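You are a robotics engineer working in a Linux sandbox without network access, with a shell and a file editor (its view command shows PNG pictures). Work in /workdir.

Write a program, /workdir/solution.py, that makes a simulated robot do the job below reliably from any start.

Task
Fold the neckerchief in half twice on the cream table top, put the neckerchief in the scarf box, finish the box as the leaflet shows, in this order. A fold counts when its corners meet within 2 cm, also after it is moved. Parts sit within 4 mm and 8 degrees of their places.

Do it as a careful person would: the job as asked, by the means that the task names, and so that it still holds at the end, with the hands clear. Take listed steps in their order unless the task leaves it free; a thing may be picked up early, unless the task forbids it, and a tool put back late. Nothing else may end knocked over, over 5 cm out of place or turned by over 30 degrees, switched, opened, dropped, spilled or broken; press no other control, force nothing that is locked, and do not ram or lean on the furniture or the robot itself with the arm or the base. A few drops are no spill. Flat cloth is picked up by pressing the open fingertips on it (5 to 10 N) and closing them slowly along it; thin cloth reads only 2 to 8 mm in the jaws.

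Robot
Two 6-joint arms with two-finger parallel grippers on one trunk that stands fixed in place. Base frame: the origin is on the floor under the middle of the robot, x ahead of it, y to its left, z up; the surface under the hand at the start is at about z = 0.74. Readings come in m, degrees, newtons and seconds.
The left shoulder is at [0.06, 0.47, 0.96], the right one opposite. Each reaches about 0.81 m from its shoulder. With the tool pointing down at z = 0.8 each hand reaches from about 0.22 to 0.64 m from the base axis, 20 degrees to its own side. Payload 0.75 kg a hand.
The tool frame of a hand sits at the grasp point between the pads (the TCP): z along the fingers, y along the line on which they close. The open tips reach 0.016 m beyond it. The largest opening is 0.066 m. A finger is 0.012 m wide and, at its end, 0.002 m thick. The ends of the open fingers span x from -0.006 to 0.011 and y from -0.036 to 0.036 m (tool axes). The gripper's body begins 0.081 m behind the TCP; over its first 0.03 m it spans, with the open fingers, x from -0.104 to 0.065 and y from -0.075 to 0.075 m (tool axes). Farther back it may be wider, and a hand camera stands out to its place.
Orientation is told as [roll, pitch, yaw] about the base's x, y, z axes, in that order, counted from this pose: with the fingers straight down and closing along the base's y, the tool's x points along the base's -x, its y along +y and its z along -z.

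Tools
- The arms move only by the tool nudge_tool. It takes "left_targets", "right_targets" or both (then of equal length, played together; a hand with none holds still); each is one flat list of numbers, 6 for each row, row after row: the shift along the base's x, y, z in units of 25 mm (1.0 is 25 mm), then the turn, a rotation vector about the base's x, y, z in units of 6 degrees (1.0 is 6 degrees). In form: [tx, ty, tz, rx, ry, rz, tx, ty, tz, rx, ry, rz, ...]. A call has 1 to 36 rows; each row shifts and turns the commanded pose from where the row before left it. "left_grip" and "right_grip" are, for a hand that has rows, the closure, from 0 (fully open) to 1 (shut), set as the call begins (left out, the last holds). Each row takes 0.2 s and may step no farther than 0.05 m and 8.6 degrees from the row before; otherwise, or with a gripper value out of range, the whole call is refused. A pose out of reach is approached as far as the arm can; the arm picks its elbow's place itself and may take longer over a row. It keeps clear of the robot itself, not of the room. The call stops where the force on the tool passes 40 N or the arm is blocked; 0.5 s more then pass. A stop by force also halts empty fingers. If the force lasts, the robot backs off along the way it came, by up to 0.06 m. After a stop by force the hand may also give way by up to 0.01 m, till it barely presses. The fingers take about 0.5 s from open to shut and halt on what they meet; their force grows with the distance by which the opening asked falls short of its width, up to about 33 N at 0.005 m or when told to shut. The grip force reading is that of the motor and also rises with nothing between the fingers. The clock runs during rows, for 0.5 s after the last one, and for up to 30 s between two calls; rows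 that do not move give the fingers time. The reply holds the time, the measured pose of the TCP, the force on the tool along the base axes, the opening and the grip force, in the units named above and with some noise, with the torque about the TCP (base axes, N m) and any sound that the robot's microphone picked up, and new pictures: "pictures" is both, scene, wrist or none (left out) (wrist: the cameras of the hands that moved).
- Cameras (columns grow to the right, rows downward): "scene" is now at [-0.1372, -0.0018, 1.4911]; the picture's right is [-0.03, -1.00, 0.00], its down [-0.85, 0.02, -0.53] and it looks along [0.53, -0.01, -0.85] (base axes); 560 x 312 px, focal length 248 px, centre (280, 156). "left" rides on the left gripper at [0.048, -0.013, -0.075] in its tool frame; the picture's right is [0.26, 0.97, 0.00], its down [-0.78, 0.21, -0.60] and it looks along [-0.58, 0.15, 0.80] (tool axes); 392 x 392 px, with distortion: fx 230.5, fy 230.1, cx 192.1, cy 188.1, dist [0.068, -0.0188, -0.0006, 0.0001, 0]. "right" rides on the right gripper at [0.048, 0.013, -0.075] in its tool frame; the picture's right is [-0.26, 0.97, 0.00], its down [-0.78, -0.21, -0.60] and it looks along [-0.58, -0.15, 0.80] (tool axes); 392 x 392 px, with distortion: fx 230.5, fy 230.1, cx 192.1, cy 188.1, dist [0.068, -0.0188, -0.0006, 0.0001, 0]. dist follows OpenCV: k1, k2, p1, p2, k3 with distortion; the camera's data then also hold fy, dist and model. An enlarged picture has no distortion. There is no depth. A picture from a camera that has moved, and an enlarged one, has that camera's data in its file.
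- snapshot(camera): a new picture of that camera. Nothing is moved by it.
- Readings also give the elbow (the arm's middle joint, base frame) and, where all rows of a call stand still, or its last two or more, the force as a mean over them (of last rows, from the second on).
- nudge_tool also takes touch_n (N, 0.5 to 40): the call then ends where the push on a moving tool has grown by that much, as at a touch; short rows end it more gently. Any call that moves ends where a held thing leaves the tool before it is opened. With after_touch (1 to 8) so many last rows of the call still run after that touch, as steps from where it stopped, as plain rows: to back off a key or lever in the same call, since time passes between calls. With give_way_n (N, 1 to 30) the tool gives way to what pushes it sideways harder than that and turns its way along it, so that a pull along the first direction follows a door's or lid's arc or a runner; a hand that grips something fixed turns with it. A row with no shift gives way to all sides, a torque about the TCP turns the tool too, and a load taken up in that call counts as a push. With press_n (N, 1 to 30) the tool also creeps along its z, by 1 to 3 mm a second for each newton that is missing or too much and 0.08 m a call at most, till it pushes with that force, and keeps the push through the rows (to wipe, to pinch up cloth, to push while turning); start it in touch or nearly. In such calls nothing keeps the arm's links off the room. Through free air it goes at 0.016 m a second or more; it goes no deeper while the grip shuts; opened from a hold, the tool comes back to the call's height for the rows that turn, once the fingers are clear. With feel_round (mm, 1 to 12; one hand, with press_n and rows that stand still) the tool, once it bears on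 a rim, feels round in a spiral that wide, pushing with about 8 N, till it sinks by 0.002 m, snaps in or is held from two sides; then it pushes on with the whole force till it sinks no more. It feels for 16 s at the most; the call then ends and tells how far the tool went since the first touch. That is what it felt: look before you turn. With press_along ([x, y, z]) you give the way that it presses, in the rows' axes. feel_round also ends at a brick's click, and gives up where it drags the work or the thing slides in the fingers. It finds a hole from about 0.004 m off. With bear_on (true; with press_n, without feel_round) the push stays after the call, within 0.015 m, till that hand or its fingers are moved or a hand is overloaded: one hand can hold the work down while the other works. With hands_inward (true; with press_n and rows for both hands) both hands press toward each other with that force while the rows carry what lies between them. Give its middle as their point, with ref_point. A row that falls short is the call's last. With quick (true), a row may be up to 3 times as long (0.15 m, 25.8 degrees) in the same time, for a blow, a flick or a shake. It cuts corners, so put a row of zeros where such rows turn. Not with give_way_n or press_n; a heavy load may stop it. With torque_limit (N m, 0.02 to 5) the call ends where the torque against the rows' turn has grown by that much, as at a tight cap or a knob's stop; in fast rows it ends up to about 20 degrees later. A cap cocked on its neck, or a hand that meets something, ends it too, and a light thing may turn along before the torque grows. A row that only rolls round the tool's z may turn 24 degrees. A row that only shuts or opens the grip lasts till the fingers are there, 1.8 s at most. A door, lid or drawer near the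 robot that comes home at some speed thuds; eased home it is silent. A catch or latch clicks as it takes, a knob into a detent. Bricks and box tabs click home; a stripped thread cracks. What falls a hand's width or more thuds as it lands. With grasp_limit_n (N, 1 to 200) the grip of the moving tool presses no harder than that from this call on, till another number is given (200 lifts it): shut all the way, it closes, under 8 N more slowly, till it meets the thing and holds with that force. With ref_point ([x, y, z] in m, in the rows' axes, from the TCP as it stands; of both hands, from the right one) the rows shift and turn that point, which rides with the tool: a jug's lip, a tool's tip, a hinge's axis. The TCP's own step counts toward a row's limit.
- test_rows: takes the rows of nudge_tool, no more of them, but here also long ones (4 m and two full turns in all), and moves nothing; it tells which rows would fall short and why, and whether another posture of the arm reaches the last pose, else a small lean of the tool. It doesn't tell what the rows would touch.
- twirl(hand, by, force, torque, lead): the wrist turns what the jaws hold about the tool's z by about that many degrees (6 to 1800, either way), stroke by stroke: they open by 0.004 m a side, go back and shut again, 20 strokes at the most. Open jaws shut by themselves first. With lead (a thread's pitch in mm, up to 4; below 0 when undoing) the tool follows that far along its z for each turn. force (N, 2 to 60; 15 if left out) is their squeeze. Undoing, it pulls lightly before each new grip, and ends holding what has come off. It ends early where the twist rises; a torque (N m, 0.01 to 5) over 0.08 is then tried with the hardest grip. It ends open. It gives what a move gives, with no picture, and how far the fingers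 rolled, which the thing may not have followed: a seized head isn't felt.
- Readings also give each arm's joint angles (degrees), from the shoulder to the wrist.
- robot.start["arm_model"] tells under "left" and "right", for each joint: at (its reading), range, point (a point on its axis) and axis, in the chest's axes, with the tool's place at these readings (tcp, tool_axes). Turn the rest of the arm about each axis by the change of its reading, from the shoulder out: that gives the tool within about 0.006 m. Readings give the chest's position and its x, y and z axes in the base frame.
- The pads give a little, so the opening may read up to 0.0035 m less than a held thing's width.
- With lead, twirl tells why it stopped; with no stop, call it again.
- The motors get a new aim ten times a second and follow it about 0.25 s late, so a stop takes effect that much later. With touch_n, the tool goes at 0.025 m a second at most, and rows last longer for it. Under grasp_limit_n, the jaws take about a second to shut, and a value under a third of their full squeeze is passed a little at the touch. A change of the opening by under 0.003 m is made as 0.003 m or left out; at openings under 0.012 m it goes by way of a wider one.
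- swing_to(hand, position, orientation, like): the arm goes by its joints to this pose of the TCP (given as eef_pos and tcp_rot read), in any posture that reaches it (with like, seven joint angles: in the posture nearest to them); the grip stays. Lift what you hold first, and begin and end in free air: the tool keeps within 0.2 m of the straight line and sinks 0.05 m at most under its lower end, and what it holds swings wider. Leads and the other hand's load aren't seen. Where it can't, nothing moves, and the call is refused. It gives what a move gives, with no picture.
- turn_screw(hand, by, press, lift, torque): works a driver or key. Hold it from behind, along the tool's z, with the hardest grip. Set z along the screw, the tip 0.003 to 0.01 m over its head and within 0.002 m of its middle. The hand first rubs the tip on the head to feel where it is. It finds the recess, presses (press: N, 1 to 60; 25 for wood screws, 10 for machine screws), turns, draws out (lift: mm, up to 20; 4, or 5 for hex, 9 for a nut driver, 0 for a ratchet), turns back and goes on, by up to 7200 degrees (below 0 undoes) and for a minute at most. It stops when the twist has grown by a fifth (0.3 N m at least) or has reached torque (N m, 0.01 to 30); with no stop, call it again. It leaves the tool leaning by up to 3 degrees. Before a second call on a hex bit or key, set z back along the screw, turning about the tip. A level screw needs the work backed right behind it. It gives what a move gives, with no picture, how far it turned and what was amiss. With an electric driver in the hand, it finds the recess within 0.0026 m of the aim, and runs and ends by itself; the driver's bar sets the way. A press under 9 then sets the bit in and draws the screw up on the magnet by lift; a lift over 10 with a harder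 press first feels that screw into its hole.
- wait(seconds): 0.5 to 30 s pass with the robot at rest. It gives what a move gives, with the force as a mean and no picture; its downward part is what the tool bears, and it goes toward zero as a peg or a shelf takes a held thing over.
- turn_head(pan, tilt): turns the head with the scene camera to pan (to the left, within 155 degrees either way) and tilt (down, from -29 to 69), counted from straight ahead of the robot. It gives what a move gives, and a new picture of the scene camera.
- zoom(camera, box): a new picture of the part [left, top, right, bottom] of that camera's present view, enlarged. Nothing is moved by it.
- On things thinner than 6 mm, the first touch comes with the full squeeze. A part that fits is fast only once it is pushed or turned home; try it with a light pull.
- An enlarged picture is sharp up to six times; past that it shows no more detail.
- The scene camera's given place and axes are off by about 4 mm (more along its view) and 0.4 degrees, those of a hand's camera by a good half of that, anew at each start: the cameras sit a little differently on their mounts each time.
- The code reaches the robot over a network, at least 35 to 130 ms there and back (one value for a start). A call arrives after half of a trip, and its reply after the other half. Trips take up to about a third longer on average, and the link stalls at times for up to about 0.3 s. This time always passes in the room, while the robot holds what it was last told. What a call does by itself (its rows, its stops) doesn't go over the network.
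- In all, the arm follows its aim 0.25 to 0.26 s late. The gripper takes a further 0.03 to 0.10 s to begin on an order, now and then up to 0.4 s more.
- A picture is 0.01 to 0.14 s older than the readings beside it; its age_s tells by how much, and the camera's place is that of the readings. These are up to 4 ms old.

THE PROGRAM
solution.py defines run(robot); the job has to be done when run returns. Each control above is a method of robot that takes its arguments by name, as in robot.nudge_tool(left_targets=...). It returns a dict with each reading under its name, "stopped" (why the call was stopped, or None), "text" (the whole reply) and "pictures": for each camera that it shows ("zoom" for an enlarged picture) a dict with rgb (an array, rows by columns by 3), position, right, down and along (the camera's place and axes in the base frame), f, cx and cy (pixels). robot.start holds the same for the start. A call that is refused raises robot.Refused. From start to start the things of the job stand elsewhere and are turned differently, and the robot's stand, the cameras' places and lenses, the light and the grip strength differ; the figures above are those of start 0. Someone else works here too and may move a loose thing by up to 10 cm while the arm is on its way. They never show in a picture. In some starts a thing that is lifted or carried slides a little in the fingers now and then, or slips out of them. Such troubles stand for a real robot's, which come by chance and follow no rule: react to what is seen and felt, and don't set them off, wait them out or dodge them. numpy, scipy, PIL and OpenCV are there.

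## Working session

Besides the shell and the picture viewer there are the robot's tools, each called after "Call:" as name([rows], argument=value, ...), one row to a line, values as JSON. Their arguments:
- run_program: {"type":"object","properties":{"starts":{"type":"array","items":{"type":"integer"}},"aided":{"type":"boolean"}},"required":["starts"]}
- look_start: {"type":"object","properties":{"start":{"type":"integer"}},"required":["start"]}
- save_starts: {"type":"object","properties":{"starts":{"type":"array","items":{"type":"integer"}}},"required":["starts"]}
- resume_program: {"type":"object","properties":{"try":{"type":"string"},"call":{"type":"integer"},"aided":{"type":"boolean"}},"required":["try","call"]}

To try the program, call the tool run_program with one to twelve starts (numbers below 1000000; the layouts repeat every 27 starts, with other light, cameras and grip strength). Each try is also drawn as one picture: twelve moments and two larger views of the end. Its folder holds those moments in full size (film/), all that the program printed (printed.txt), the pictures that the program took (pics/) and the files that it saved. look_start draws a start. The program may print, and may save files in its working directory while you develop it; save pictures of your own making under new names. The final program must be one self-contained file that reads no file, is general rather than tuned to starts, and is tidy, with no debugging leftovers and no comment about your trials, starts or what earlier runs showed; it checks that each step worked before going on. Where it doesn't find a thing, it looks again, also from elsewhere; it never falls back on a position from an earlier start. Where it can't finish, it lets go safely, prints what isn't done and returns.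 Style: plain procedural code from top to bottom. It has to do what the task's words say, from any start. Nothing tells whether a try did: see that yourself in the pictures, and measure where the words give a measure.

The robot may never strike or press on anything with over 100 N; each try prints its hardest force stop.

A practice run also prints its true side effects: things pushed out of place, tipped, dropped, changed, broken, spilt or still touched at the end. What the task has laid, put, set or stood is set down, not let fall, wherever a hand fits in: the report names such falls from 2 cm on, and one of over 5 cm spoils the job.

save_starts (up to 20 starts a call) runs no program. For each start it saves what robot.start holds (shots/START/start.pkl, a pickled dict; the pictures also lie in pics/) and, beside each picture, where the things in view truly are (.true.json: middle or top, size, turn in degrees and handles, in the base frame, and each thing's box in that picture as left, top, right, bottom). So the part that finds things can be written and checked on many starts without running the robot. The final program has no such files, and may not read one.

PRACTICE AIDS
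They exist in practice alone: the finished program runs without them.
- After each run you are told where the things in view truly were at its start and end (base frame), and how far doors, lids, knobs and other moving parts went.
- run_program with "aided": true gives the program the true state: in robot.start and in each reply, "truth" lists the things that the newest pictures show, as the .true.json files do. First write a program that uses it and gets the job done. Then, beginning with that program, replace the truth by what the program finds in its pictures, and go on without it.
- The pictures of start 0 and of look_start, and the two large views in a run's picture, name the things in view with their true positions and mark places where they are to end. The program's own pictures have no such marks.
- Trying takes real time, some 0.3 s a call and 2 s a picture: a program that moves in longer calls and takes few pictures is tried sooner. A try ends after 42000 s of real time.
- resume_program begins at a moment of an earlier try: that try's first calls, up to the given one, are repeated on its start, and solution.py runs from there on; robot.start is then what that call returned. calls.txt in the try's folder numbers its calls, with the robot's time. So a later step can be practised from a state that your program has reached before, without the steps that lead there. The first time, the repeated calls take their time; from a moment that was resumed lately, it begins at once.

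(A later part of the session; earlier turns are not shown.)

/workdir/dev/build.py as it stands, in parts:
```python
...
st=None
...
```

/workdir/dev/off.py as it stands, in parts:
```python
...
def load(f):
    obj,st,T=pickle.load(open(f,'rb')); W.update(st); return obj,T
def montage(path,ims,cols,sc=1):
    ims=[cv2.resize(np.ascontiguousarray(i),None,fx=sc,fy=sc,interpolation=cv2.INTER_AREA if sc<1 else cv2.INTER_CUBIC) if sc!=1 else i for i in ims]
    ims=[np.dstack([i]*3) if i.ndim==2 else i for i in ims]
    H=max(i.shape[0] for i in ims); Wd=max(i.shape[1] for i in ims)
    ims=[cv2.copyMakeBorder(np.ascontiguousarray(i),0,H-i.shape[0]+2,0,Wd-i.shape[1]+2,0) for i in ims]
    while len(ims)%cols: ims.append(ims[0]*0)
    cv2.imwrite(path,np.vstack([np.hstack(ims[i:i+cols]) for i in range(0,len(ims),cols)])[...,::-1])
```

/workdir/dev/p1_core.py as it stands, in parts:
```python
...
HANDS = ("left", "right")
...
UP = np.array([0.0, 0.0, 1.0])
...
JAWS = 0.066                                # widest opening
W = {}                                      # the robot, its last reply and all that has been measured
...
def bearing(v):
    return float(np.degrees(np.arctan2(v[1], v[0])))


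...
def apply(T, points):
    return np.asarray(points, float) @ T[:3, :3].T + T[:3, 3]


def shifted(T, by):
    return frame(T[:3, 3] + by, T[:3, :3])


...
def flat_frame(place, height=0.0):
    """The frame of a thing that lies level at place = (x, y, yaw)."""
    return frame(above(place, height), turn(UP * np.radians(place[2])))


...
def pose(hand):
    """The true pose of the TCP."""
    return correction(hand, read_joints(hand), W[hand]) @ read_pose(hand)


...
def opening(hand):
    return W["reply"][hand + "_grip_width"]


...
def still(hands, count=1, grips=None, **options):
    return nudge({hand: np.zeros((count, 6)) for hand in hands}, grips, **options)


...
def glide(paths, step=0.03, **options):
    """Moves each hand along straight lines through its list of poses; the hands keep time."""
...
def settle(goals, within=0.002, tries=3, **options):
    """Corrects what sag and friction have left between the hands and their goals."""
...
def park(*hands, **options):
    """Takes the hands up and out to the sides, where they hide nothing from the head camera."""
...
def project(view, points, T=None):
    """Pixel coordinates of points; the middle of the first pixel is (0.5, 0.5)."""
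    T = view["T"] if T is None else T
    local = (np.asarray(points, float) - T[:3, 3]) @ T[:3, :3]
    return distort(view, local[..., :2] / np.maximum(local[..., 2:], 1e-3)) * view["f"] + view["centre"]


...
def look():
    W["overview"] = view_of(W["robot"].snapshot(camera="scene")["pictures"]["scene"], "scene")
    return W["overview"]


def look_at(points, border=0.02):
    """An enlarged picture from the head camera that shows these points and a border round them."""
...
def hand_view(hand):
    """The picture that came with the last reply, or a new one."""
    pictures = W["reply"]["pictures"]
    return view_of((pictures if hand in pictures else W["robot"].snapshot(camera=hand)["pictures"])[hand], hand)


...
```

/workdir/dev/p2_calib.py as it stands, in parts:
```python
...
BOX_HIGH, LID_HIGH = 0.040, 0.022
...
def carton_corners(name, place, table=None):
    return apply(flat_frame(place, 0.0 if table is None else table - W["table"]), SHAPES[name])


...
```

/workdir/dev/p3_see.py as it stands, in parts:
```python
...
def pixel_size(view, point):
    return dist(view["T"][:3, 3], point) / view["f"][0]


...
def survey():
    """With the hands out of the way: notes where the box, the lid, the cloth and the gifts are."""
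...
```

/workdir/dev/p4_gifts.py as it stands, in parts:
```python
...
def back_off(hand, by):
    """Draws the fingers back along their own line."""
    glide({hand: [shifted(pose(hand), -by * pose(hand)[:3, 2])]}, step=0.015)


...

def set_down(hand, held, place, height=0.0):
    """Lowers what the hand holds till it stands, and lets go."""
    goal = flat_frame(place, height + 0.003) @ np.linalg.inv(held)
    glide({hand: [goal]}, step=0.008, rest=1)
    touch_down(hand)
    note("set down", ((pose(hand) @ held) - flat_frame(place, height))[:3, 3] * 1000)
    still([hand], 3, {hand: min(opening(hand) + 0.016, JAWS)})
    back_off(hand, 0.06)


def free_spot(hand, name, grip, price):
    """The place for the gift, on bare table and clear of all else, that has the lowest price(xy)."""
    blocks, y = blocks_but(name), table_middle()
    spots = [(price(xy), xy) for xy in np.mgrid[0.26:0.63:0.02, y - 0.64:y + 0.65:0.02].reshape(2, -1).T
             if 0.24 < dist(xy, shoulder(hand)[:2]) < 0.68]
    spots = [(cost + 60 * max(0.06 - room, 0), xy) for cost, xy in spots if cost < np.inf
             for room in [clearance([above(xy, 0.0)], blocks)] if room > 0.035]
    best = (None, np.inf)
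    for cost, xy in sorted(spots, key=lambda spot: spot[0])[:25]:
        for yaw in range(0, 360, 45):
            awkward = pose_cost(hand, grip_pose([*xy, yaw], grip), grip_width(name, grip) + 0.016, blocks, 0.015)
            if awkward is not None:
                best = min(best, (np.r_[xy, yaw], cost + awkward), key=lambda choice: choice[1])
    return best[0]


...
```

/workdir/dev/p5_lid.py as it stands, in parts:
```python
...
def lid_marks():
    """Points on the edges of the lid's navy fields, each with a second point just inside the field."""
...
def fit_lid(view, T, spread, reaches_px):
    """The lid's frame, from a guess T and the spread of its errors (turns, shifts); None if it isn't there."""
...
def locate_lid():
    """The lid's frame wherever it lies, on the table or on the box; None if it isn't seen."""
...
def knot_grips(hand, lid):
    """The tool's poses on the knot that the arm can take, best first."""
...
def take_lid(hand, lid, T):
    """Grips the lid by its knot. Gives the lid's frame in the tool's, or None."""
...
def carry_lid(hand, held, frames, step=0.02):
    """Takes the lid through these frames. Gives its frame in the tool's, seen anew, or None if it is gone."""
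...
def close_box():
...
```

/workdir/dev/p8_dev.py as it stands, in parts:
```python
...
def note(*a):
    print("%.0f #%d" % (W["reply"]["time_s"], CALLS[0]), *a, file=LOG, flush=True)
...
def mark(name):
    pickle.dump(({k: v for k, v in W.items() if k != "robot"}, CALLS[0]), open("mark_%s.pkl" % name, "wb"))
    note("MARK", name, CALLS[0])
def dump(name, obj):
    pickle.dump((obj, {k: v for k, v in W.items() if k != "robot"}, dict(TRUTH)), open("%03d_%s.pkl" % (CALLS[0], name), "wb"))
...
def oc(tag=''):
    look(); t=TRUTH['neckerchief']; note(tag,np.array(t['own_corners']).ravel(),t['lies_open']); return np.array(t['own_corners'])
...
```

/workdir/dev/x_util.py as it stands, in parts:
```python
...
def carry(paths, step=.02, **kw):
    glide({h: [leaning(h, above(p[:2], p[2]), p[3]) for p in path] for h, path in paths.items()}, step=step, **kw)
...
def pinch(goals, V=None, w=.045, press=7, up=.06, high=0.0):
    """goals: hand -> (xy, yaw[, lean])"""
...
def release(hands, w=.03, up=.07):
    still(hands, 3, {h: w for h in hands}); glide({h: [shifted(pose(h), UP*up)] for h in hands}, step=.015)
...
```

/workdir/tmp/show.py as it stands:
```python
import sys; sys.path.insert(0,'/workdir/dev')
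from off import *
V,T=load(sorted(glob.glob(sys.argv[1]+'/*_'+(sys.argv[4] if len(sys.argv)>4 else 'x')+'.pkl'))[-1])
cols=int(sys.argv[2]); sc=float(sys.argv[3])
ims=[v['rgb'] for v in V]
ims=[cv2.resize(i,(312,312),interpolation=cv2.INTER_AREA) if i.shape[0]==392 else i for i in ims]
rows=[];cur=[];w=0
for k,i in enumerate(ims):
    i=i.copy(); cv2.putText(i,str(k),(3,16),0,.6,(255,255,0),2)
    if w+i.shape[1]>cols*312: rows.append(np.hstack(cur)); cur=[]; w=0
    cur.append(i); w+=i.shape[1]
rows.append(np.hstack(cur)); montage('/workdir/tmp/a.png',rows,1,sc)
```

```bash
cd /workdir; cat dev/p5_lid.py dev/p8_dev.py dev/x_util.py dev/m_x.py dev/m_g.py dev/off.py dev/build.py tmp/last.sh
```

```text
# ---------------------------------------------------------------- the lid

RIBBON, KNOT = 0.022, 0.024                 # widths; the knot's is along the lid's long side
LID_HOME = BOX_HIGH + 0.002 - LID_HIGH      # height of the lid's rim when it sits on the box


def lid_marks():
    """Points on the edges of the lid's navy fields, each with a second point just inside the field."""
    length, width, _ = SHAPES["lid"][0]
    marks = [(x, RIBBON / 2, 0, 1) for x in np.arange(0.03, length - 0.01, 0.008)]
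    marks += [(RIBBON / 2, y, 1, 0) for y in np.arange(0.08, width - 0.005, 0.006)]
    marks += [(x, width, 0, -1) for x in np.arange(0.025, length - 0.01, 0.012)]
    marks += [(length, y, -1, 0) for y in np.arange(0.025, width - 0.01, 0.012)]
    marks = np.vstack([np.array(marks) * [a, b, a, b] for a in (1, -1) for b in (1, -1)])
    top = np.full(len(marks), LID_HIGH)
    return np.c_[marks[:, :2], top], np.c_[marks[:, :2] + 0.001 * marks[:, 2:], top]


def fit_lid(view, T, spread, reaches_px):
    """The lid's frame, from a guess T and the spread of its errors (turns, shifts); None if it isn't there."""
    red, blue, _ = colour(view)
    rgb = view["rgb"] / W[view["camera"]]["tint"]
    points, inner = lid_marks()
    x = np.zeros(6)
    for reach in reaches_px:
        pixels = project(view, apply(nudged(T, x), points))
        normal = project(view, apply(nudged(T, x), inner)) - pixels
        along = project(view, apply(nudged(T, x), points + np.cross(inner - points, UP))) - pixels
        along /= np.linalg.norm(along, axis=1, keepdims=True)
        normal -= along * (normal * along).sum(1, keepdims=True)
        normal /= np.linalg.norm(normal, axis=1, keepdims=True)
        steps = np.arange(-reach - 3, reach + 3.01, 0.5)
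        lines = pixels[:, None] + normal[:, None] * steps[:, None]
        blueness, warmth, inside = sample(blue - red, lines), sample(rgb[..., 0] - 0.5 * rgb[..., 2], lines), in_picture(view, lines)
        fits = (blueness[:, 12:] > 0.35) & (blueness[:, :-12] < 0.15) & (warmth[:, :-12] > 0.15) & inside[:, 12:] & inside[:, :-12]
        fall = (warmth[:, 5:-7] - warmth[:, 7:-5]) * fits
        found = np.flatnonzero(fall.max(1) > 0.02)
        if len(found) < 25:
            return None
        best = fall[found] * (fall[found] > 0.6 * fall[found].max(1, keepdims=True))
        best *= abs(np.arange(fall.shape[1]) - fall[found].argmax(1)[:, None]) < 5
        seen = pixels[found] + normal[found] * (best @ steps[6:-6] / best.sum(1))[:, None]

        def misses(x):
            return ((project(view, apply(nudged(T, x), points[found])) - seen) * normal[found]).sum(1)
        x = least_squares(lambda x: np.r_[misses(x), x / spread], x, loss="soft_l1", f_scale=reach / 6, x_scale=spread).x
    note("fit_lid", view["camera"], len(found), "%.2f" % np.median(abs(misses(x))), np.degrees(x[:3]), x[3:] * 1000)
    return nudged(T, x) if np.median(abs(misses(x))) < 0.7 else None


def locate_lid():
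    """The lid's frame wherever it lies, on the table or on the box; None if it isn't seen."""
    place = find_carton("lid", look())
    if place is None:
        return None
    view = look_at(carton_corners("lid", place), 0.05)
    raised = clearance(carton_corners("lid", place)[:4].mean(0, keepdims=True), carton_blocks("box")) < 0.11
    if not raised:
        return fit_lid(view, flat_frame(place), [1e-4, 1e-4, 0.1, 0.01, 0.01, 1e-4], (15, 8, 4, 3))
    middle = on_level(view, project(view, above(place, LID_HIGH)), LID_HIGH + 0.025)
    return fit_lid(view, flat_frame([*middle[:2], place[2]], 0.025), [0.1, 0.1, 0.1, 0.02, 0.02, 0.015], (25, 15, 8, 4, 3))


def lid_in_hand(hand, held, spread=(0.05, 0.005, 0.03, 0.004, 0.004, 0.001)):
    """The lid's frame in the tool's, as the hand's camera shows it; None if it isn't where it should be."""
    view = hand_view(hand)
    dump("lid", (view, pose(hand) @ held))
    T = fit_lid(view, pose(hand) @ held, spread, (20, 10, 5, 3))
    return None if T is None else np.linalg.inv(pose(hand)) @ T


def knot_grips(hand, lid):
    """The tool's poses on the knot that the arm can take, best first."""
    poses = []
    for yaw in (90, -90):
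        for lean in (0, 10, -10, 20, -20, 30, -30):
            T = lid @ tool_pose([0, 0, LID_HIGH + 0.005 + 0.00015 * abs(lean)], yaw, lean)
            if reaches(hand, T) and reaches(hand, shifted(T, UP * 0.07)):
                poses.append((abs(lean) / 10 + abs(solve_arm(hand, T)[5]), T))
                break
    return [T for _, T in sorted(poses, key=lambda choice: choice[0])]


def take_lid(hand, lid, T):
    """Grips the lid by its knot. Gives the lid's frame in the tool's, or None."""
    grip = np.linalg.inv(lid) @ T
    over_all(hand, shifted(T, UP * 0.06), grips={hand: 0.05}, rest=2, pictures="wrist")
    seen = lid_in_hand(hand, np.linalg.inv(pose(hand)) @ lid, (0.003, 0.003, 0.02, 0.004, 0.004, 0.002))
    if seen is None or gap(pose(hand) @ seen, lid)[0] > 0.01:
        return None
    T = pose(hand) @ seen @ grip
    glide({hand: [shifted(T, UP * 0.025)]}, step=0.015, rest=1)
    settle({hand: shifted(T, UP * 0.025)})
    glide({hand: [T]}, step=0.008, rest=1)
    settle({hand: T}, 0.0015)
    still([hand], 5, {hand: 0}, grasp_limit_n=30)
    note("knot", opening(hand), W["reply"][hand + "_gripper_force"])
    if not holds(hand, KNOT):
        still([hand], 3, {hand: 0.05})
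        back_off(hand, 0.06)
        return None
    return np.linalg.inv(grip)


def carry_lid(hand, held, frames, step=0.02):
    """Takes the lid through these frames. Gives its frame in the tool's, seen anew, or None if it is gone."""
    glide({hand: [T @ np.linalg.inv(held) for T in frames]}, step=step, rest=2, pictures="wrist")
    if not holds(hand, KNOT):
        return None
    seen = lid_in_hand(hand, held)
    return held if seen is None else seen


def hand_lid_over(lid):
    """The left hand brings the lid to the middle of the table, where the right one reaches it."""
    hand, grips = "left", knot_grips("left", lid)
    if not grips:
        raise Trouble("the lid cannot be reached")
    held = take_lid(hand, lid, grips[0])
    if held is None:
        return
    start = np.r_[lid[:2, 3], bearing(lid[:, 0])]
    tool_yaw = bearing(np.cross(grips[0][:3, 1], UP))
    spin = -90 - (outward(hand, start) + wrap(tool_yaw - outward(hand, start)))
    spin = spin if spin > -135 else spin + 180
    goal = np.array([0.355, max(0.0, W["box"][1] + 0.28), start[2] + spin])
    via = np.array([0.41, (start[1] + goal[1]) / 2, goal[2]])
    places = [start, np.r_[0.41, start[1:]], (np.r_[0.41, start[1:]] + via) / 2, via, goal]
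    held = carry_lid(hand, held, [flat_frame(place, 0.025) for place in places])
    if held is not None:
        set_down(hand, held, goal)


def lid_is_on(lid):
    off = np.linalg.inv(flat_frame(W["box"], LID_HOME)) @ lid
    note("lid off", off[:3, 3] * 1000, np.degrees(turn_of(off[:3, :3])))
    return np.hypot(*off[:2, 3]) < 0.008 and abs(off[2, 3]) < 0.007 and off[2, 2] > np.cos(np.radians(1.8))


def put_lid_on(lid):
    hand = "right"
    T = knot_grips(hand, lid)[0]
    held = take_lid(hand, lid, T)
    if held is None:
        return
    start = np.r_[lid[:2, 3], bearing(lid[:, 0])]
    goal = np.r_[W["box"][:2], start[2] + wrap(W["box"][2] - start[2], 180)]
    high = max(BOX_HIGH + 0.018, lid[2, 3] - W["table"] + 0.018)
    held = carry_lid(hand, held, [flat_frame(start, high + 0.008), flat_frame(goal, high + 0.004)])
    if held is None:
        return
    over = flat_frame(goal, BOX_HIGH + 0.008) @ np.linalg.inv(held)
    glide({hand: [over]}, step=0.008, rest=1)
    settle({hand: over}, 0.0008, 4)
    def off(tag):
        T = np.linalg.inv(flat_frame(goal)) @ pose(hand) @ held
        note(tag, T[:3, 3] * 1000, np.degrees(turn_of(T[:3, :3])), W["reply"][hand + "_ft_force"], opening(hand))
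    off("over")
    still([hand], 10, press_n=5); off("pressed")
    if (pose(hand) @ held)[2, 3] > W["table"] + LID_HOME + 0.006:
        still([hand], 5, press_n=8, feel_round=5); off("felt")
    still([hand], 6, press_n=12); off("home")
    still([hand], 3, {hand: 0.045})
    back_off(hand, 0.06)


def close_box():
    for attempt in range(8):
        survey()
        lid = locate_lid()
        if lid is None:
            continue
        if lid_is_on(lid):
            return
        if dist(lid[:2, 3], shoulder("right")[:2]) < 0.62 and knot_grips("right", lid):
            box = locate_carton("box")[0] if dist(lid[:2, 3], W["box"][:2]) > 0.25 else None
            W["box"] = W["box"] if box is None else box
            put_lid_on(lid)
        else:
            hand_lid_over(lid)
    raise Trouble("the lid is not on the box")


# ======== development only
import pickle, base64, zlib, time
np.set_printoptions(precision=3, suppress=True, linewidth=200)
LOG = open("log.txt", "w")
CALLS = [0]
def note(*a):
    print("%.0f #%d" % (W["reply"]["time_s"], CALLS[0]), *a, file=LOG, flush=True)
class Tap:
    def __init__(self, robot): self._r = robot; self.start = robot.start; self.Refused = robot.Refused
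    def __getattr__(self, name):
        def call(**kw):
            r = getattr(self._r, name)(**kw); CALLS[0] += 1
            if r.get("truth"):
                for t in r["truth"]: TRUTH[t["name"] + ("" if "centre" in t else " top")] = t
            if r.get("stopped") and "as much as was asked" not in r["stopped"] or "short" in r["text"]:
                note("!!", name, r.get("stopped"), [l for l in r["text"].split("\n") if "short" in l])
            for l in r["text"].split("\n"):
                if "sound" in l or "hear" in l: note("~~", l)
            return r
        return call
TRUTH = {}
def mark(name):
    pickle.dump(({k: v for k, v in W.items() if k != "robot"}, CALLS[0]), open("mark_%s.pkl" % name, "wb"))
    note("MARK", name, CALLS[0])
def dump(name, obj):
    pickle.dump((obj, {k: v for k, v in W.items() if k != "robot"}, dict(TRUTH)), open("%03d_%s.pkl" % (CALLS[0], name), "wb"))
def begin(robot):
    if STATE:
        state, n = pickle.loads(zlib.decompress(base64.b64decode(STATE)))
        W.update(state); W["robot"] = Tap(robot); CALLS[0] = n
        if "left_eef_pos" in robot.start: W["reply"] = robot.start
        return False
    W.update(robot=Tap(robot), reply=robot.start, table=0.74, scene={"mount": np.eye(4)})
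    load_arms(robot.start)
    return True
def oc(tag=''):
    look(); t=TRUTH['neckerchief']; note(tag,np.array(t['own_corners']).ravel(),t['lies_open']); return np.array(t['own_corners'])
def st(tag,h):
    r=W['reply']; note(tag,tips(h),r[h+'_ft_force'],r[h+'_grip_width'],r[h+'_gripper_force'])
def leaning(hand, point, yaw):
    out = outward(hand, point)
    for lean in range(0, 96, 4):
        T = tool_pose(point, yaw, lean, out)
        if reaches(hand, T, margin=5): return T
    raise Trouble("no pose %s %s" % (hand, point))
def carry(paths, step=.02, **kw):
    glide({h: [leaning(h, above(p[:2], p[2]), p[3]) for p in path] for h, path in paths.items()}, step=step, **kw)
def near_yaw(h, xy, yaw, period=180):
    o = outward(h, xy); return o + wrap(yaw - o, period)
def pinch(goals, V=None, w=.045, press=7, up=.06, high=0.0):
    """goals: hand -> (xy, yaw[, lean])"""
    Ts = {h: tool_pose(above(g[0], 0.003 + high), g[1], *g[2:]) for h, g in goals.items()}
    swing({h: shifted(T, UP*.06) for h, T in Ts.items()}, grips={h: w for h in Ts})
    glide({h: [shifted(T, UP*.02)] for h, T in Ts.items()}, rest=1); settle({h: shifted(T, UP*.02) for h, T in Ts.items()})
    glide({h: [T] for h, T in Ts.items()}, step=.008)
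    for h in Ts:
        t0=W['reply']['time_s']
        still([h], 8, press_n=press); brief('press', h, t0)
        P=pose(h); fix=np.cross(P[:3,1],UP)*-P[2,1]
        nudge({h:[np.r_[0,0,0,fix]]+[np.zeros(6)]*3}, press_n=press, pictures='wrist' if V is not None else 'none'); brief('level', h, t0)
        if V is not None: V.append(crop(hand_view(h)))
        t0=W['reply']['time_s']
        still([h], 10, {h: 0}, press_n=press, grasp_limit_n=LIMIT[0]); brief('shut', h, t0)
    glide({h: [shifted(pose(h), UP*up)] for h in Ts}, step=.015, pictures='wrist' if V is not None else 'none')
    for h in Ts:
        st('up', h)
        if V is not None: V.append(crop(hand_view(h)))
    return all(opening(h) > .0012 for h in Ts)
def release(hands, w=.03, up=.07):
    still(hands, 3, {h: w for h in hands}); glide({h: [shifted(pose(h), UP*up)] for h in hands}, step=.015)
OFF=np.array([-.003,.002])
def zone(V, c=(.42, 0), b=.25): V.append(look_at([above(c, 0)], b))
def brief(tag,h,t0):
    r=W['reply']
    note(tag,'dt %.1f'%(r['time_s']-t0),'z %.4f'%tips(h)[2],'tilt %.1f %.1f'%tuple(np.degrees(pose(h)[2,[1,0]])),'fz',r[h+'_ft_force'][2],'w',r[h+'_grip_width'],'F',r[h+'_gripper_force'])
def crop(v): return {'rgb':cv2.resize(v['rgb'][10:290,56:336],(312,312))}
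def guarded(f):
    def run(robot):
        V=[]; begin(robot)
        try: f(V)
        except Exception as e:
            import traceback; note('EXC',traceback.format_exc()[-400:])
        dump('x',V)
    return run
def bar(path, half, yaws, step=.02, **kw):
    """path: (x,y,h,phi): phi = direction square to the bar"""
    carry({h: [(*(np.array(p[:2]) + SIDE[h]*half*heading(p[3]+90)), p[2], p[3]+yaws[h]) for p in path] for h in HANDS}, step=step, **kw)
def edge_pinch(h, p, along, across, V, a=.031, b=.015, flip=0, lean=0, **kw):
    xy = p[:2]+OFF+along*a+across*b
    return pinch({h: (xy, near_yaw(h, xy, bearing(across)+flip, 360), lean)}, V, **kw)
LIMIT=[8]
def pinch2(goals, V=None, w=.045, press=7, up=.03, apart=.04):
    Ts = {h: tool_pose(above(g[0], 0.003), g[1], *g[2:]) for h, g in goals.items()}
    out = {h: np.r_[unit(goals[h][0]-goals[OTHER[h]][0])*apart/2 + [0,SIDE[h]*apart*2],.08] for h in Ts}
    swing({h: shifted(T, out[h]) for h, T in Ts.items()}, grips={h: w for h in Ts})
    glide({h: [shifted(T, UP*.05),shifted(T, UP*.02)] for h, T in Ts.items()}, rest=1); settle({h: shifted(T, UP*.02) for h, T in Ts.items()})
    glide({h: [T] for h, T in Ts.items()}, step=.008); t0=W['reply']['time_s']
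    still(Ts, 8, press_n=press)
    nudge({h:[np.r_[0,0,0,np.cross(pose(h)[:3,1],UP)*-pose(h)[2,1]]]+[np.zeros(6)]*3 for h in Ts}, press_n=press, pictures='wrist')
    for h in Ts: brief('level', h, t0); note(tips(h)[:2]-goals[h][0]); V.append(crop(hand_view(h)))
    t0=W['reply']['time_s']
    still(Ts, 10, {h: 0 for h in Ts}, press_n=press, grasp_limit_n=LIMIT[0])
    for h in Ts: brief('shut', h, t0)
    glide({h: [shifted(pose(h), UP*up)] for h in Ts}, step=.015, pictures='wrist')
    for h in Ts: st('up', h); V.append(crop(hand_view(h)))
    return all(opening(h) > .0012 for h in Ts)
def plough(h, edge, n, yaw, V, w=.04, push=.02, lean=8, out=.008, shift=.0):
    T=tool_pose(above(edge+n*(w/2-out),.006),yaw,lean,bearing(n))
    swing({h:shifted(T,UP*.06)},grips={h:w}); glide({h:[shifted(T,UP*.02)]},rest=1); settle({h:shifted(T,UP*.02)})
    glide({h:[T]},step=.008); t0=W['reply']['time_s']
    still([h],6,press_n=4); brief('down',h,t0)
    p0=tips(h); t0=W['reply']['time_s']; k=int((push+.005)/.002)
    nudge({h:[np.r_[n*.002,0,0,0,0]]*k+[np.zeros(6)]*2},press_n=4,pictures='wrist'); brief('push',h,t0); V.append(crop(hand_view(h))); note('moved',tips(h)-p0)
    t0=W['reply']['time_s']
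    nudge({h:[np.r_[n*shift/10,0,0,0,0]]*10},{h:0},press_n=5,grasp_limit_n=7,pictures='wrist'); brief('shut',h,t0); V.append(crop(hand_view(h))); note('moved',tips(h)-p0)
@guarded
def run(V):
    W['middle']=W['box'][1]+.385; W['cloth high']=.05
    survey(); note(W['lid']); v=look_at(carton_corners('lid',W['lid']),.05); dump('lidhead',v)
    lid=locate_lid(); T=knot_grips('left',lid)[0]
    held=take_lid('left',lid,T)
    p=np.r_[lid[:2,3],bearing(lid[:,0])]
    held=carry_lid('left',held,[flat_frame(p,.03)]); note(held); V.append(hand_view('left')); V.append(look_at(carton_corners('lid',W['lid']),.05)); st('up','left')
    set_down('left',held,p)
def run(robot):
    V=[]
    try:
        if begin(robot): calibrate(); mark('cal')
        W['middle']=W['box'][1]+.385; W['cloth high']=.05
        clear_the_table(); mark('clear'); note(W['gifts'])
        for name in GIFTS:
            pack_gift(name)
        park(*HANDS); V.append(look_at([above(W['box'][:2]+[.12,.12],.03),above(W['box'][:2]+[.12,-.12],.03)],.02))
    except Exception as e:
        import traceback; note('EXC',traceback.format_exc()[-600:])
    dump('x',V)
"""offline helper: from off import *"""
import glob,pickle,json,sys
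for _p in sorted(glob.glob('/workdir/dev/p[1-7]*.py')): exec(compile(open(_p).read(),_p,'exec'))
np.set_printoptions(precision=3,suppress=True,linewidth=200)
def note(*a): print(*a)
def mark(*a): pass
def dump(*a): pass
def loadpic(base):
    p=json.load(open(base+'.json')); p['rgb']=cv2.imread(base+'.png')[...,::-1].copy()
    for k in('position','right','down','along'): p[k]=np.array(p[k])
    return p
def start(s):
    d=pickle.load(open(f'/workdir/shots/{s}/start.pkl','rb'))
    W.update(reply=d,table=.74,scene={'mount':np.eye(4)}); load_arms(d)
    v=view_of(d['pictures']['scene'],'scene'); learn_tint(v); W['overview']=v
    T={t['name']:t for t in json.load(open(f'/workdir/shots/{s}/pics/000_scene.true.json'))['things'] if 'centre' in t}
    return v,T
def load(f):
    obj,st,T=pickle.load(open(f,'rb')); W.update(st); return obj,T
def montage(path,ims,cols,sc=1):
    ims=[cv2.resize(np.ascontiguousarray(i),None,fx=sc,fy=sc,interpolation=cv2.INTER_AREA if sc<1 else cv2.INTER_CUBIC) if sc!=1 else i for i in ims]
    ims=[np.dstack([i]*3) if i.ndim==2 else i for i in ims]
    H=max(i.shape[0] for i in ims); Wd=max(i.shape[1] for i in ims)
    ims=[cv2.copyMakeBorder(np.ascontiguousarray(i),0,H-i.shape[0]+2,0,Wd-i.shape[1]+2,0) for i in ims]
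    while len(ims)%cols: ims.append(ims[0]*0)
    cv2.imwrite(path,np.vstack([np.hstack(ims[i:i+cols]) for i in range(0,len(ims),cols)])[...,::-1])
"""build.py main_file [mark.pkl] : concatenates dev/p*.py + main into solution.py"""
import sys,glob,zlib,base64,pickle
parts=sorted(glob.glob('/workdir/dev/p[1-7]*.py'))+['/workdir/dev/p8_dev.py']
src=''.join(open(p).read() for p in parts)
st=None
if len(sys.argv)>2:
    b=open(sys.argv[2],'rb').read(); s,n=pickle.loads(b); print('resume at call',n)
    st=base64.b64encode(zlib.compress(b)).decode()
src+="STATE = %r\n"%st+open("/workdir/dev/x_util.py").read()+open(sys.argv[1]).read()
compile(src,'solution.py','exec')
open('/workdir/solution.py','w').write(src)
d=$(ls -d runs/* | tail -1); cat $d/log.txt | cut -c1-${3:-220}; tail -4 $d/printed.txt; python3 tmp/show.py $d ${1:-5} ${2:-1}
```

```bash
cd /workdir; cat runs/040_start3/log.txt; ls runs/040_start3; cat > tmp/l1.py <<'E'
import sys; sys.path.insert(0,'/workdir/dev')
from off import *
v,T=load(glob.glob('runs/040_start3/*lidhead.pkl')[0])
print(W['lid'], W['table'])
F=flat_frame(W['lid'])
# rectify lid top
x,y=np.meshgrid(np.arange(-.17,.17,.0004),np.arange(-.14,.14,.0004),indexing='xy')
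P=apply(F,np.stack([x,y,np.full_like(x,LID_HIGH)],-1))
px=(project(v,P)-.5).astype(np.float32)
im=cv2.remap(v['rgb'],px[...,0],px[...,1],cv2.INTER_CUBIC)
pts,inn=lid_marks()
im2=im.copy()
for p in pts: cv2.circle(im2,(int((p[0]+.17)/.0004),int((p[1]+.14)/.0004)),1,(0,255,0),-1)
montage('tmp/a.png',[im2,v['rgb']],2)
print(v['rgb'].shape,pixel_size(v,F[:3,3]))
E
python3 tmp/l1.py
```

```text
41 #23 [ 0.392  0.459 87.328]
41 #26 fit_lid scene 129 0.90 [-0.     0.     0.323] [ 4.064 -6.84   0.002]
41 #26 EXC ]
                        ~~~~~~~~~~^^^^^^^^^^^^
  File "solution.py", line 1136, in knot_grips
    T = lid @ tool_pose([0, 0, LID_HIGH + 0.005 + 0.00015 * abs(lean)], yaw, lean)
        ~~~~^~~~~~~~~~~~~~~~~~~~~~~~~~~~~~~~~~~~~~~~~~~~~~~~~~~~~~~~~~~~~~~~~~~~~~
ValueError: matmul: Input operand 0 does not have enough dimensions (has 0, gufunc core with signature (n?,k),(k,m?)->(n?,m?) requires 1)

024_lidhead.pkl
026_x.pkl
calls.txt
film
film.png
log.txt
pics
printed.txt
solution.py
[ 0.392  0.459 87.328] 0.73955239986621
(312, 560, 3) 0.0012373553911959997
```

View /workdir/tmp/a.png

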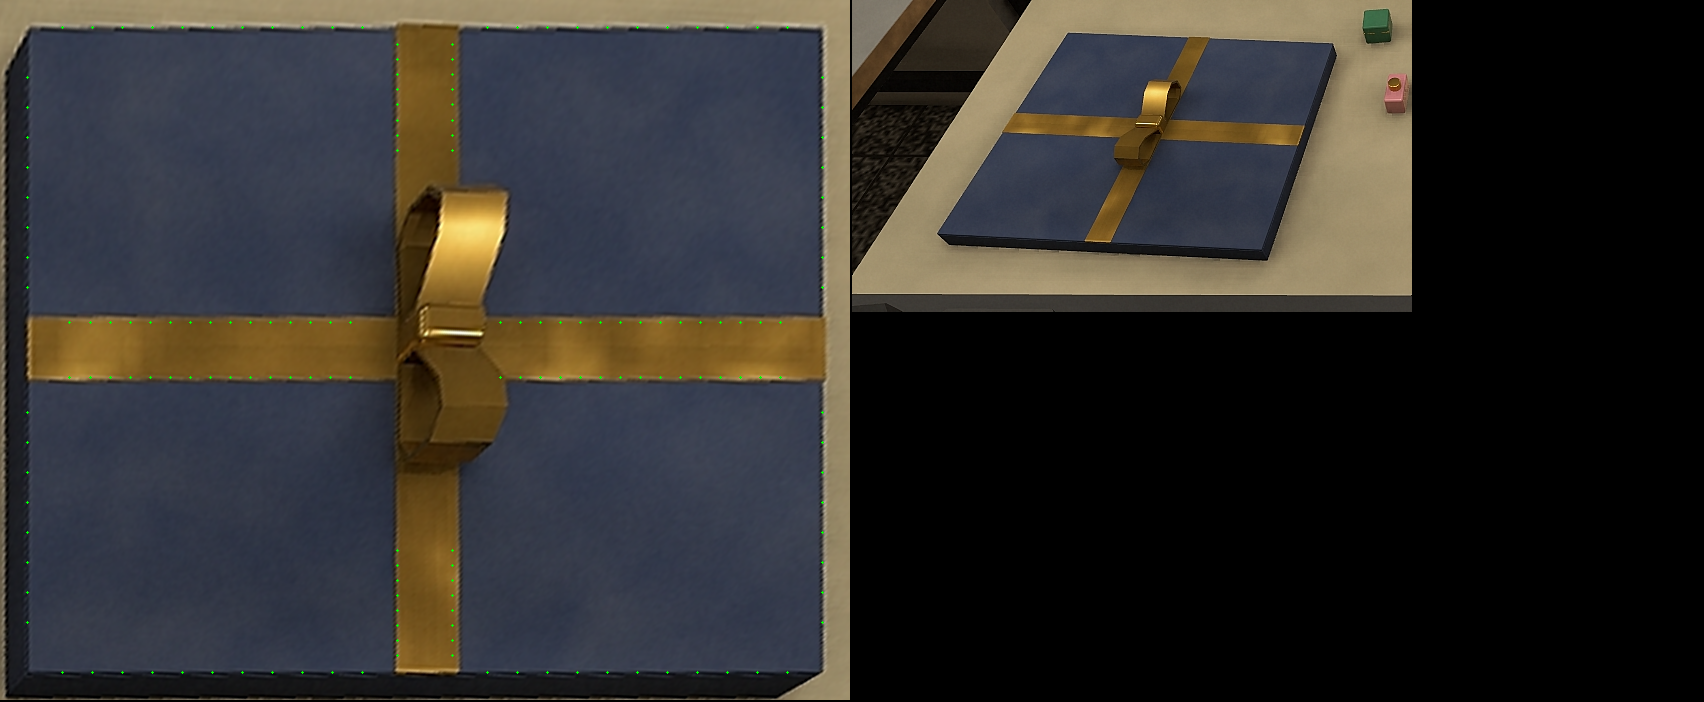

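```bash
cd /workdir; sed -i 's/RIBBON, KNOT = 0.022, 0.024 /RIBBON, KNOT = 0.025, 0.024 /' dev/p5_lid.py; cat >> tmp/l1.py <<'E'
fit_lid(v,flat_frame(W['lid']+[.004,-.006,1]),[1e-4, 1e-4, 0.1, 0.01, 0.01, 1e-4], (15, 8, 4, 3))
fit_lid(v,flat_frame(W['lid']+[.004,-.006,1]),[.1,.1, 0.1, 0.02, 0.02, .015], (15, 8, 4, 3))
E
python3 tmp/l1.py; cat > dev/m_x.py <<'E'
@guarded
def run(V):
    W['middle']=W['box'][1]+.385; W['cloth high']=.05
    survey(); W['cloth']=W['cloth'][:0]
    lid=locate_lid(); T=knot_grips('left',lid)[0]
    held=take_lid('left',lid,T)
    p=np.r_[lid[:2,3],bearing(lid[:,0])]
    held=carry_lid('left',held,[flat_frame(p,.03)]); note(held); V.append(hand_view('left')); V.append(look_at(carton_corners('lid',W['lid']),.05)); st('up','left')
    set_down('left',held,p)
E
python3 dev/build.py dev/m_x.py runs/037_start3/mark_cal.pkl
```

```text
[ 0.392  0.459 87.328] 0.73955239986621
(312, 560, 3) 0.0012373553911959997
fit_lid scene 129 0.23 [ 0.     0.    -1.009] [ 6.423  3.503 -0.015]
fit_lid scene 145 0.22 [ 2.144 -0.137 -0.85 ] [-10.468  19.552  22.598]
resume at call 20
```

Call:
resume_program(try="037_start3", call=20, aided=true)

```text
start 3: the program ran to its end; ended at 58 s after 16 calls; force stops 0; side effects: none; picture: runs/041_start3/film.png
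truly, at the start (base frame, m): neckerchief middle [0.424, -0.053, 0.758], its own corners [[0.427, 0.051, 0.741], [0.36, -0.06, 0.741], [0.418, -0.197, 0.741], [0.545, -0.014, 0.743]], 24% lying open; cream table top top [0.56, 0.0, 0.74], turned -90.0 degrees; scarf box top [0.359, -0.385, 0.744], turned -90.0 degrees; scarf box lid middle [0.39, 0.458, 0.766], turned -3.0 degrees; scent bottle middle [0.447, 0.209, 0.756], turned -179.0 degrees; cedar block middle [0.602, 0.135, 0.755], turned 47.0 degrees; ring case middle [0.545, 0.248, 0.755], turned -84.0 degrees; guest soap middle [0.658, -0.32, 0.754], turned 150.0 degrees; lip balm middle [0.594, -0.331, 0.754], turned -82.0 degrees; scarf box middle [0.39, -0.385, 0.76], turned -90.0 degrees
truly, at the end (base frame, m): neckerchief middle [0.424, -0.053, 0.758], its own corners [[0.427, 0.051, 0.741], [0.36, -0.06, 0.741], [0.418, -0.197, 0.741], [0.545, -0.014, 0.743]], 24% lying open; cream table top top [0.56, 0.0, 0.74], turned -90.0 degrees; scarf box top [0.359, -0.385, 0.744], turned -90.0 degrees; scarf box lid middle [0.397, 0.458, 0.766], turned -3.0 degrees; scent bottle middle [0.447, 0.209, 0.756], turned -179.0 degrees; cedar block middle [0.602, 0.135, 0.755], turned 47.0 degrees; ring case middle [0.545, 0.248, 0.755], turned -84.0 degrees; guest soap middle [0.658, -0.32, 0.754], turned 150.0 degrees; lip balm middle [0.594, -0.331, 0.754], turned -82.0 degrees; scarf box middle [0.39, -0.385, 0.76], turned -90.0 degrees
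```

```bash
cd /workdir; sh tmp/last.sh 2 1
```

```text
41 #25 fit_lid scene 129 0.23 [0.    0.    0.324] [ 4.449 -7.269 -0.014]
46 #27 fit_lid left 77 0.23 [ 0.077  0.065 -0.067] [-0.086  0.518 -0.034]
51 #30 knot 0.0266 21.2
52 #31 fit_lid left 40 0.15 [-0.325 -0.101 -0.12 ] [ 0.529 -0.974  1.609]
52 #31 [[-0.002  1.     0.006 -0.001]
 [ 1.     0.002 -0.002  0.001]
 [-0.002  0.006 -1.     0.041]
 [ 0.     0.     0.     1.   ]]
52 #32 up [0.383 0.458 0.787] [-1.3, -1.1, -7.0] 0.0266 21.3
55 #34 set down [5.622 0.04  6.127]
```

View /workdir/tmp/a.png

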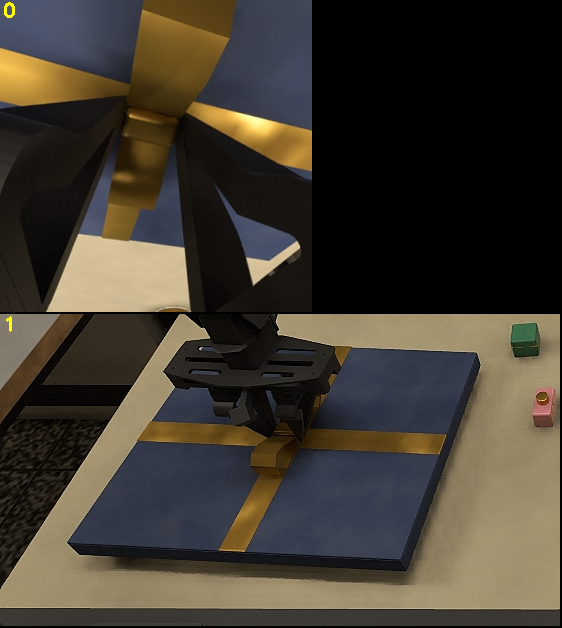

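```bash
cd /workdir; cut -c1-260 runs/041_start3/calls.txt | tail -18
```

```text
19 33.9 s zoom
20 41.2 s snapshot
21 41.2 s snapshot
22 41.7 s zoom
23 41.9 s zoom
24 41.9 s snapshot
25 42.2 s zoom
26 44.7 s nudge_tool
27 45.9 s nudge_tool
28 47.3 s nudge_tool
29 48.9 s nudge_tool
30 50.7 s nudge_tool
31 52.0 s nudge_tool
32 52.2 s zoom
33 53.5 s nudge_tool
34 54.9 s nudge_tool
35 56.7 s nudge_tool
36 58.1 s nudge_tool
```

```bash
cd /workdir; ls runs/038_start3/*.pkl | tail -2; tail -2 runs/038_start3/calls.txt; grep -n "set down\|over\|touch\|felt\|pressed" runs/038_start3/log.txt | cut -c1-150 | head -40; cat tmp/show.py
```

```text
runs/038_start3/334_x.pkl
runs/038_start3/mark_clear.pkl
333 599.2 s nudge_tool
334 599.3 s zoom
6:66 #35 set down [ 3.193 -0.72   0.024]
12:99 #55 set down [ 0.305  3.545 -0.522]
18:141 #78 set down [ 0.415 -0.385 -1.505]
27:182 #104 set down [ 1.386 -4.642  0.666]
33:226 #134 over [ 0.753 -0.723 20.751] [-0.226  0.097 -0.105] [-2.8, -0.4, 0.9] 0.0202
34:228 #135 touch [ 0.9   -0.919 15.724] [-0.423 -0.011 -0.115] [-4.1, -0.5, 2.1] 0.0202
35:246 #136 felt [-7.326  4.157  2.417] [0.478 0.402 0.96 ] [5.0, 6.9, 8.8] 0.0202
37:247 #137 pressed [-7.265  4.209  2.417] [0.579 0.505 1.057] [4.3, 6.0, 8.6] 0.0202
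49:302 #171 set down [ 0.121 -3.059  0.691]
55:344 #199 over [-2.391 -1.421 21.083] [-0.17   0.526 -0.204] [-4.1, -0.6, 2.2] 0.0263
56:346 #200 touch [-0.81  -0.92  16.579] [-0.068  0.227 -0.221] [-3.0, -1.1, 2.7] 0.0263
58:349 #201 felt [1.312 0.545 3.742] [ 0.12  -0.274 -0.162] [3.0, 1.6, 3.2] 0.0263
60:350 #202 pressed [4.546 1.552 3.987] [ 0.337 -1.069 -0.177] [-3.0, -0.6, 12.0] 0.0263
68:386 #222 set down [ 1.817 -4.981  0.673]
74:425 #245 over [-0.049 -0.199 21.79 ] [-0.094  0.057  0.244] [1.3, 0.7, 2.1] 0.0294
75:426 #246 touch [-0.995 -0.63  15.963] [-0.113  0.253  0.232] [0.8, 0.9, 2.6] 0.0294
76:444 #247 felt [-0.018  5.624  3.979] [-0.423  0.473 -0.379] [-12.4, -4.5, 10.9] 0.0291
78:446 #248 pressed [0.296 6.148 4.086] [-0.326  0.475 -0.38 ] [-8.1, -4.3, 6.5] 0.0291
86:481 #269 set down [-0.029  0.546 -0.933]
92:515 #294 over [ 1.053 -1.969 20.947] [-0.42  -0.088  0.09 ] [-8.1, -1.1, 1.5] 0.0353
93:517 #295 touch [ 0.956 -1.795 16.008] [-0.422 -0.094  0.08 ] [-6.8, -1.0, 2.3] 0.0353
94:535 #296 felt [-3.278 -0.156  2.537] [ 0.359 -0.385 -0.771] [-10.1, -6.9, 10.6] 0.0353
96:536 #297 pressed [-3.293 -0.209  2.639] [ 0.259 -0.386 -0.767] [-6.8, -3.6, 7.0] 0.0353
103:572 #326 over [-2.089 -0.433 20.734] [ 0.132  0.465 -0.22 ] [-10.0, -0.6, 1.7] 0.0221
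104:573 #327 touch [-1.671 -0.374 15.612] [ 0.126  0.466 -0.231] [-6.3, -0.7, 2.9] 0.0221
105:591 #328 felt [3.336 4.029 3.438] [-0.273  0.282 -0.654] [-12.8, -0.9, 10.9] 0.0221
107:592 #329 pressed [3.642 4.271 3.544] [-0.173  0.285 -0.752] [-11.5, -0.5, 7.0] 0.0221
import sys; sys.path.insert(0,'/workdir/dev')
from off import *
V,T=load(sorted(glob.glob(sys.argv[1]+'/*_'+(sys.argv[4] if len(sys.argv)>4 else 'x')+'.pkl'))[-1])
cols=int(sys.argv[2]); sc=float(sys.argv[3])
ims=[v['rgb'] for v in V]
ims=[cv2.resize(i,(312,312),interpolation=cv2.INTER_AREA) if i.shape[0]==392 else i for i in ims]
rows=[];cur=[];w=0
for k,i in enumerate(ims):
    i=i.copy(); cv2.putText(i,str(k),(3,16),0,.6,(255,255,0),2)
    if w+i.shape[1]>cols*312: rows.append(np.hstack(cur)); cur=[]; w=0
    cur.append(i); w+=i.shape[1]
rows.append(np.hstack(cur)); montage('/workdir/tmp/a.png',rows,1,sc)
```

```bash
cd /workdir; python3 - <<'E'
import pickle
o,st,T=pickle.load(open('runs/038_start3/334_x.pkl','rb')); pickle.dump((st,334),open('runs/038_start3/mark_end.pkl','wb'))
import re
s=open('dev/p4_gifts.py').read()
old=s[s.index('def set_down('):s.index('def free_spot(')]
new='''def set_down(hand, held, place, height=0.0):
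    """Lowers what the hand holds till it stands, and lets go."""
    goal = flat_frame(place, height) @ np.linalg.inv(held)
    glide({hand: [shifted(goal, UP * 0.006)]}, step=0.008, rest=1)
    settle({hand: shifted(goal, UP * 0.006)}, 0.003, 2)
    for _ in range(3):
        high = pose(hand)[2, 3] - goal[2, 3]
        if high > 0.001:
            glide({hand: [shifted(pose(hand), -UP * (high + 0.001))]}, step=0.005, rest=1)
    note("set down", ((pose(hand) @ held) - flat_frame(place, height))[:3, 3] * 1000)
    still([hand], 3, {hand: min(opening(hand) + 0.016, JAWS)})
    back_off(hand, 0.06)


'''
open('dev/p4_gifts.py','w').write(s.replace(old,new))
E
cat > dev/m_x.py <<'E'
@guarded
def run(V):
    survey(); c=oc()
    pinch({'left':(c.mean(0)[:2]+[.0,.03],-60)},high=.02,up=.2)
    carry({'left':[(.45,.05,.33,-40),(.55,.1,.25,-40),(.68,.15,.06,-30)]}); release(['left'],up=.03); mark('away')
    try: close_box()
    finally: park(*HANDS); V.append(look()); V.append(look_at(carton_corners('box',W['box']),.05)); dump('on',V[-1])
E
python3 dev/build.py dev/m_x.py runs/038_start3/mark_end.pkl
```

```text
resume at call 334
```

Call:
resume_program(try="038_start3", call=334, aided=true)

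```text
start 3: the program ran to its end; ended at 600 s after 4 calls; force stops 0; side effects: none; picture: runs/042_start3/film.png
truly, at the start (base frame, m): neckerchief middle [0.424, -0.053, 0.758], its own corners [[0.427, 0.051, 0.741], [0.36, -0.06, 0.741], [0.418, -0.197, 0.741], [0.545, -0.014, 0.743]], 24% lying open; cream table top top [0.56, 0.0, 0.74], turned -90.0 degrees; scarf box top [0.359, -0.385, 0.744], turned -90.0 degrees; scarf box lid middle [0.39, 0.458, 0.766], turned -3.0 degrees; scent bottle middle [0.447, 0.209, 0.756], turned -179.0 degrees; cedar block middle [0.602, 0.135, 0.755], turned 47.0 degrees; ring case middle [0.545, 0.248, 0.755], turned -84.0 degrees; guest soap middle [0.658, -0.32, 0.754], turned 150.0 degrees; lip balm middle [0.594, -0.331, 0.754], turned -82.0 degrees; scarf box middle [0.39, -0.385, 0.76], turned -90.0 degrees
truly, at the end (base frame, m): neckerchief middle [0.424, -0.053, 0.758], its own corners [[0.427, 0.051, 0.741], [0.36, -0.06, 0.741], [0.418, -0.197, 0.741], [0.545, -0.014, 0.743]], 24% lying open; cream table top top [0.56, 0.0, 0.74], turned -90.0 degrees; scarf box top [0.365, -0.379, 0.744], turned -88.0 degrees; scarf box lid middle [0.39, 0.458, 0.766], turned -3.0 degrees; scent bottle middle [0.515, -0.281, 0.76], turned 93.0 degrees; cedar block middle [0.517, -0.329, 0.759], turned 3.0 degrees; ring case middle [0.518, -0.373, 0.759], turned -178.0 degrees; guest soap middle [0.52, -0.421, 0.758], turned 93.0 degrees; lip balm middle [0.523, -0.467, 0.758], turned -87.0 degrees; scarf box middle [0.396, -0.377, 0.76], turned -88.0 degrees
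```

```bash
cd /workdir; sh tmp/last.sh 4 1
```

```text
599 #338  [ 0.427  0.051  0.741  0.36  -0.06   0.741  0.418 -0.197  0.741  0.545 -0.014  0.743] 0.24
599 #338 EXC ^^^^^
  File "solution.py", line 1300, in pinch
    swing({h: shifted(T, UP*.06) for h, T in Ts.items()}, grips={h: w for h in Ts})
    ~~~~~^^^^^^^^^^^^^^^^^^^^^^^^^^^^^^^^^^^^^^^^^^^^^^^^^^^^^^^^^^^^^^^^^^^^^^^^^^
  File "solution.py", line 276, in swing
    raise Trouble(f"the {hand} arm cannot reach {np.round(goal[:3, 3], 2)}")
<run_path>.Trouble: the left arm cannot reach [ 0.44 -0.03  0.84]
Traceback (most recent call last):
  File "/workdir/tmp/show.py", line 12, in <module>
    rows.append(np.hstack(cur)); montage('/workdir/tmp/a.png',rows,1,sc)
                ~~~~~~~~~^^^^^
ValueError: need at least one array to concatenate
```

```bash
cd /workdir; sed -i "s/pinch({'left':(c.mean(0)\[:2\]+\[.0,.03\],-60)},high=.02,up=.2)/pinch({'left':(np.array([.42,-.01]),-53,15)},high=.01,up=.08)/; s/(.68,.15,.06,-30)/(.66,.17,.06,-30)/" dev/m_x.py; python3 dev/build.py dev/m_x.py runs/038_start3/mark_end.pkl
```

```text
resume at call 334
```

Call:
resume_program(try="038_start3", call=334, aided=true)

```text
start 3: the program ran to its end; ended at 816 s after 128 calls; force stops 0; side effects: none; picture: runs/043_start3/film.png
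truly, at the start (base frame, m): neckerchief middle [0.424, -0.053, 0.758], its own corners [[0.427, 0.051, 0.741], [0.36, -0.06, 0.741], [0.418, -0.197, 0.741], [0.545, -0.014, 0.743]], 24% lying open; cream table top top [0.56, 0.0, 0.74], turned -90.0 degrees; scarf box top [0.359, -0.385, 0.744], turned -90.0 degrees; scarf box lid middle [0.39, 0.458, 0.766], turned -3.0 degrees; scent bottle middle [0.447, 0.209, 0.756], turned -179.0 degrees; cedar block middle [0.602, 0.135, 0.755], turned 47.0 degrees; ring case middle [0.545, 0.248, 0.755], turned -84.0 degrees; guest soap middle [0.658, -0.32, 0.754], turned 150.0 degrees; lip balm middle [0.594, -0.331, 0.754], turned -82.0 degrees; scarf box middle [0.39, -0.385, 0.76], turned -90.0 degrees
truly, at the end (base frame, m): neckerchief middle [0.574, 0.096, 0.755], its own corners [[0.618, 0.093, 0.766], [0.464, -0.029, 0.741], [0.531, -0.028, 0.741], [0.563, 0.175, 0.741]], 26% lying open; cream table top top [0.56, 0.0, 0.74], turned -90.0 degrees; scarf box lid middle [0.389, -0.383, 0.795], turned -89.0 degrees; scent bottle middle [0.51, -0.262, 0.76], turned 91.0 degrees; cedar block middle [0.512, -0.31, 0.759], turned 1.0 degrees; ring case middle [0.512, -0.353, 0.759], turned -179.0 degrees; scarf box middle [0.389, -0.356, 0.76], turned -89.0 degrees
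```

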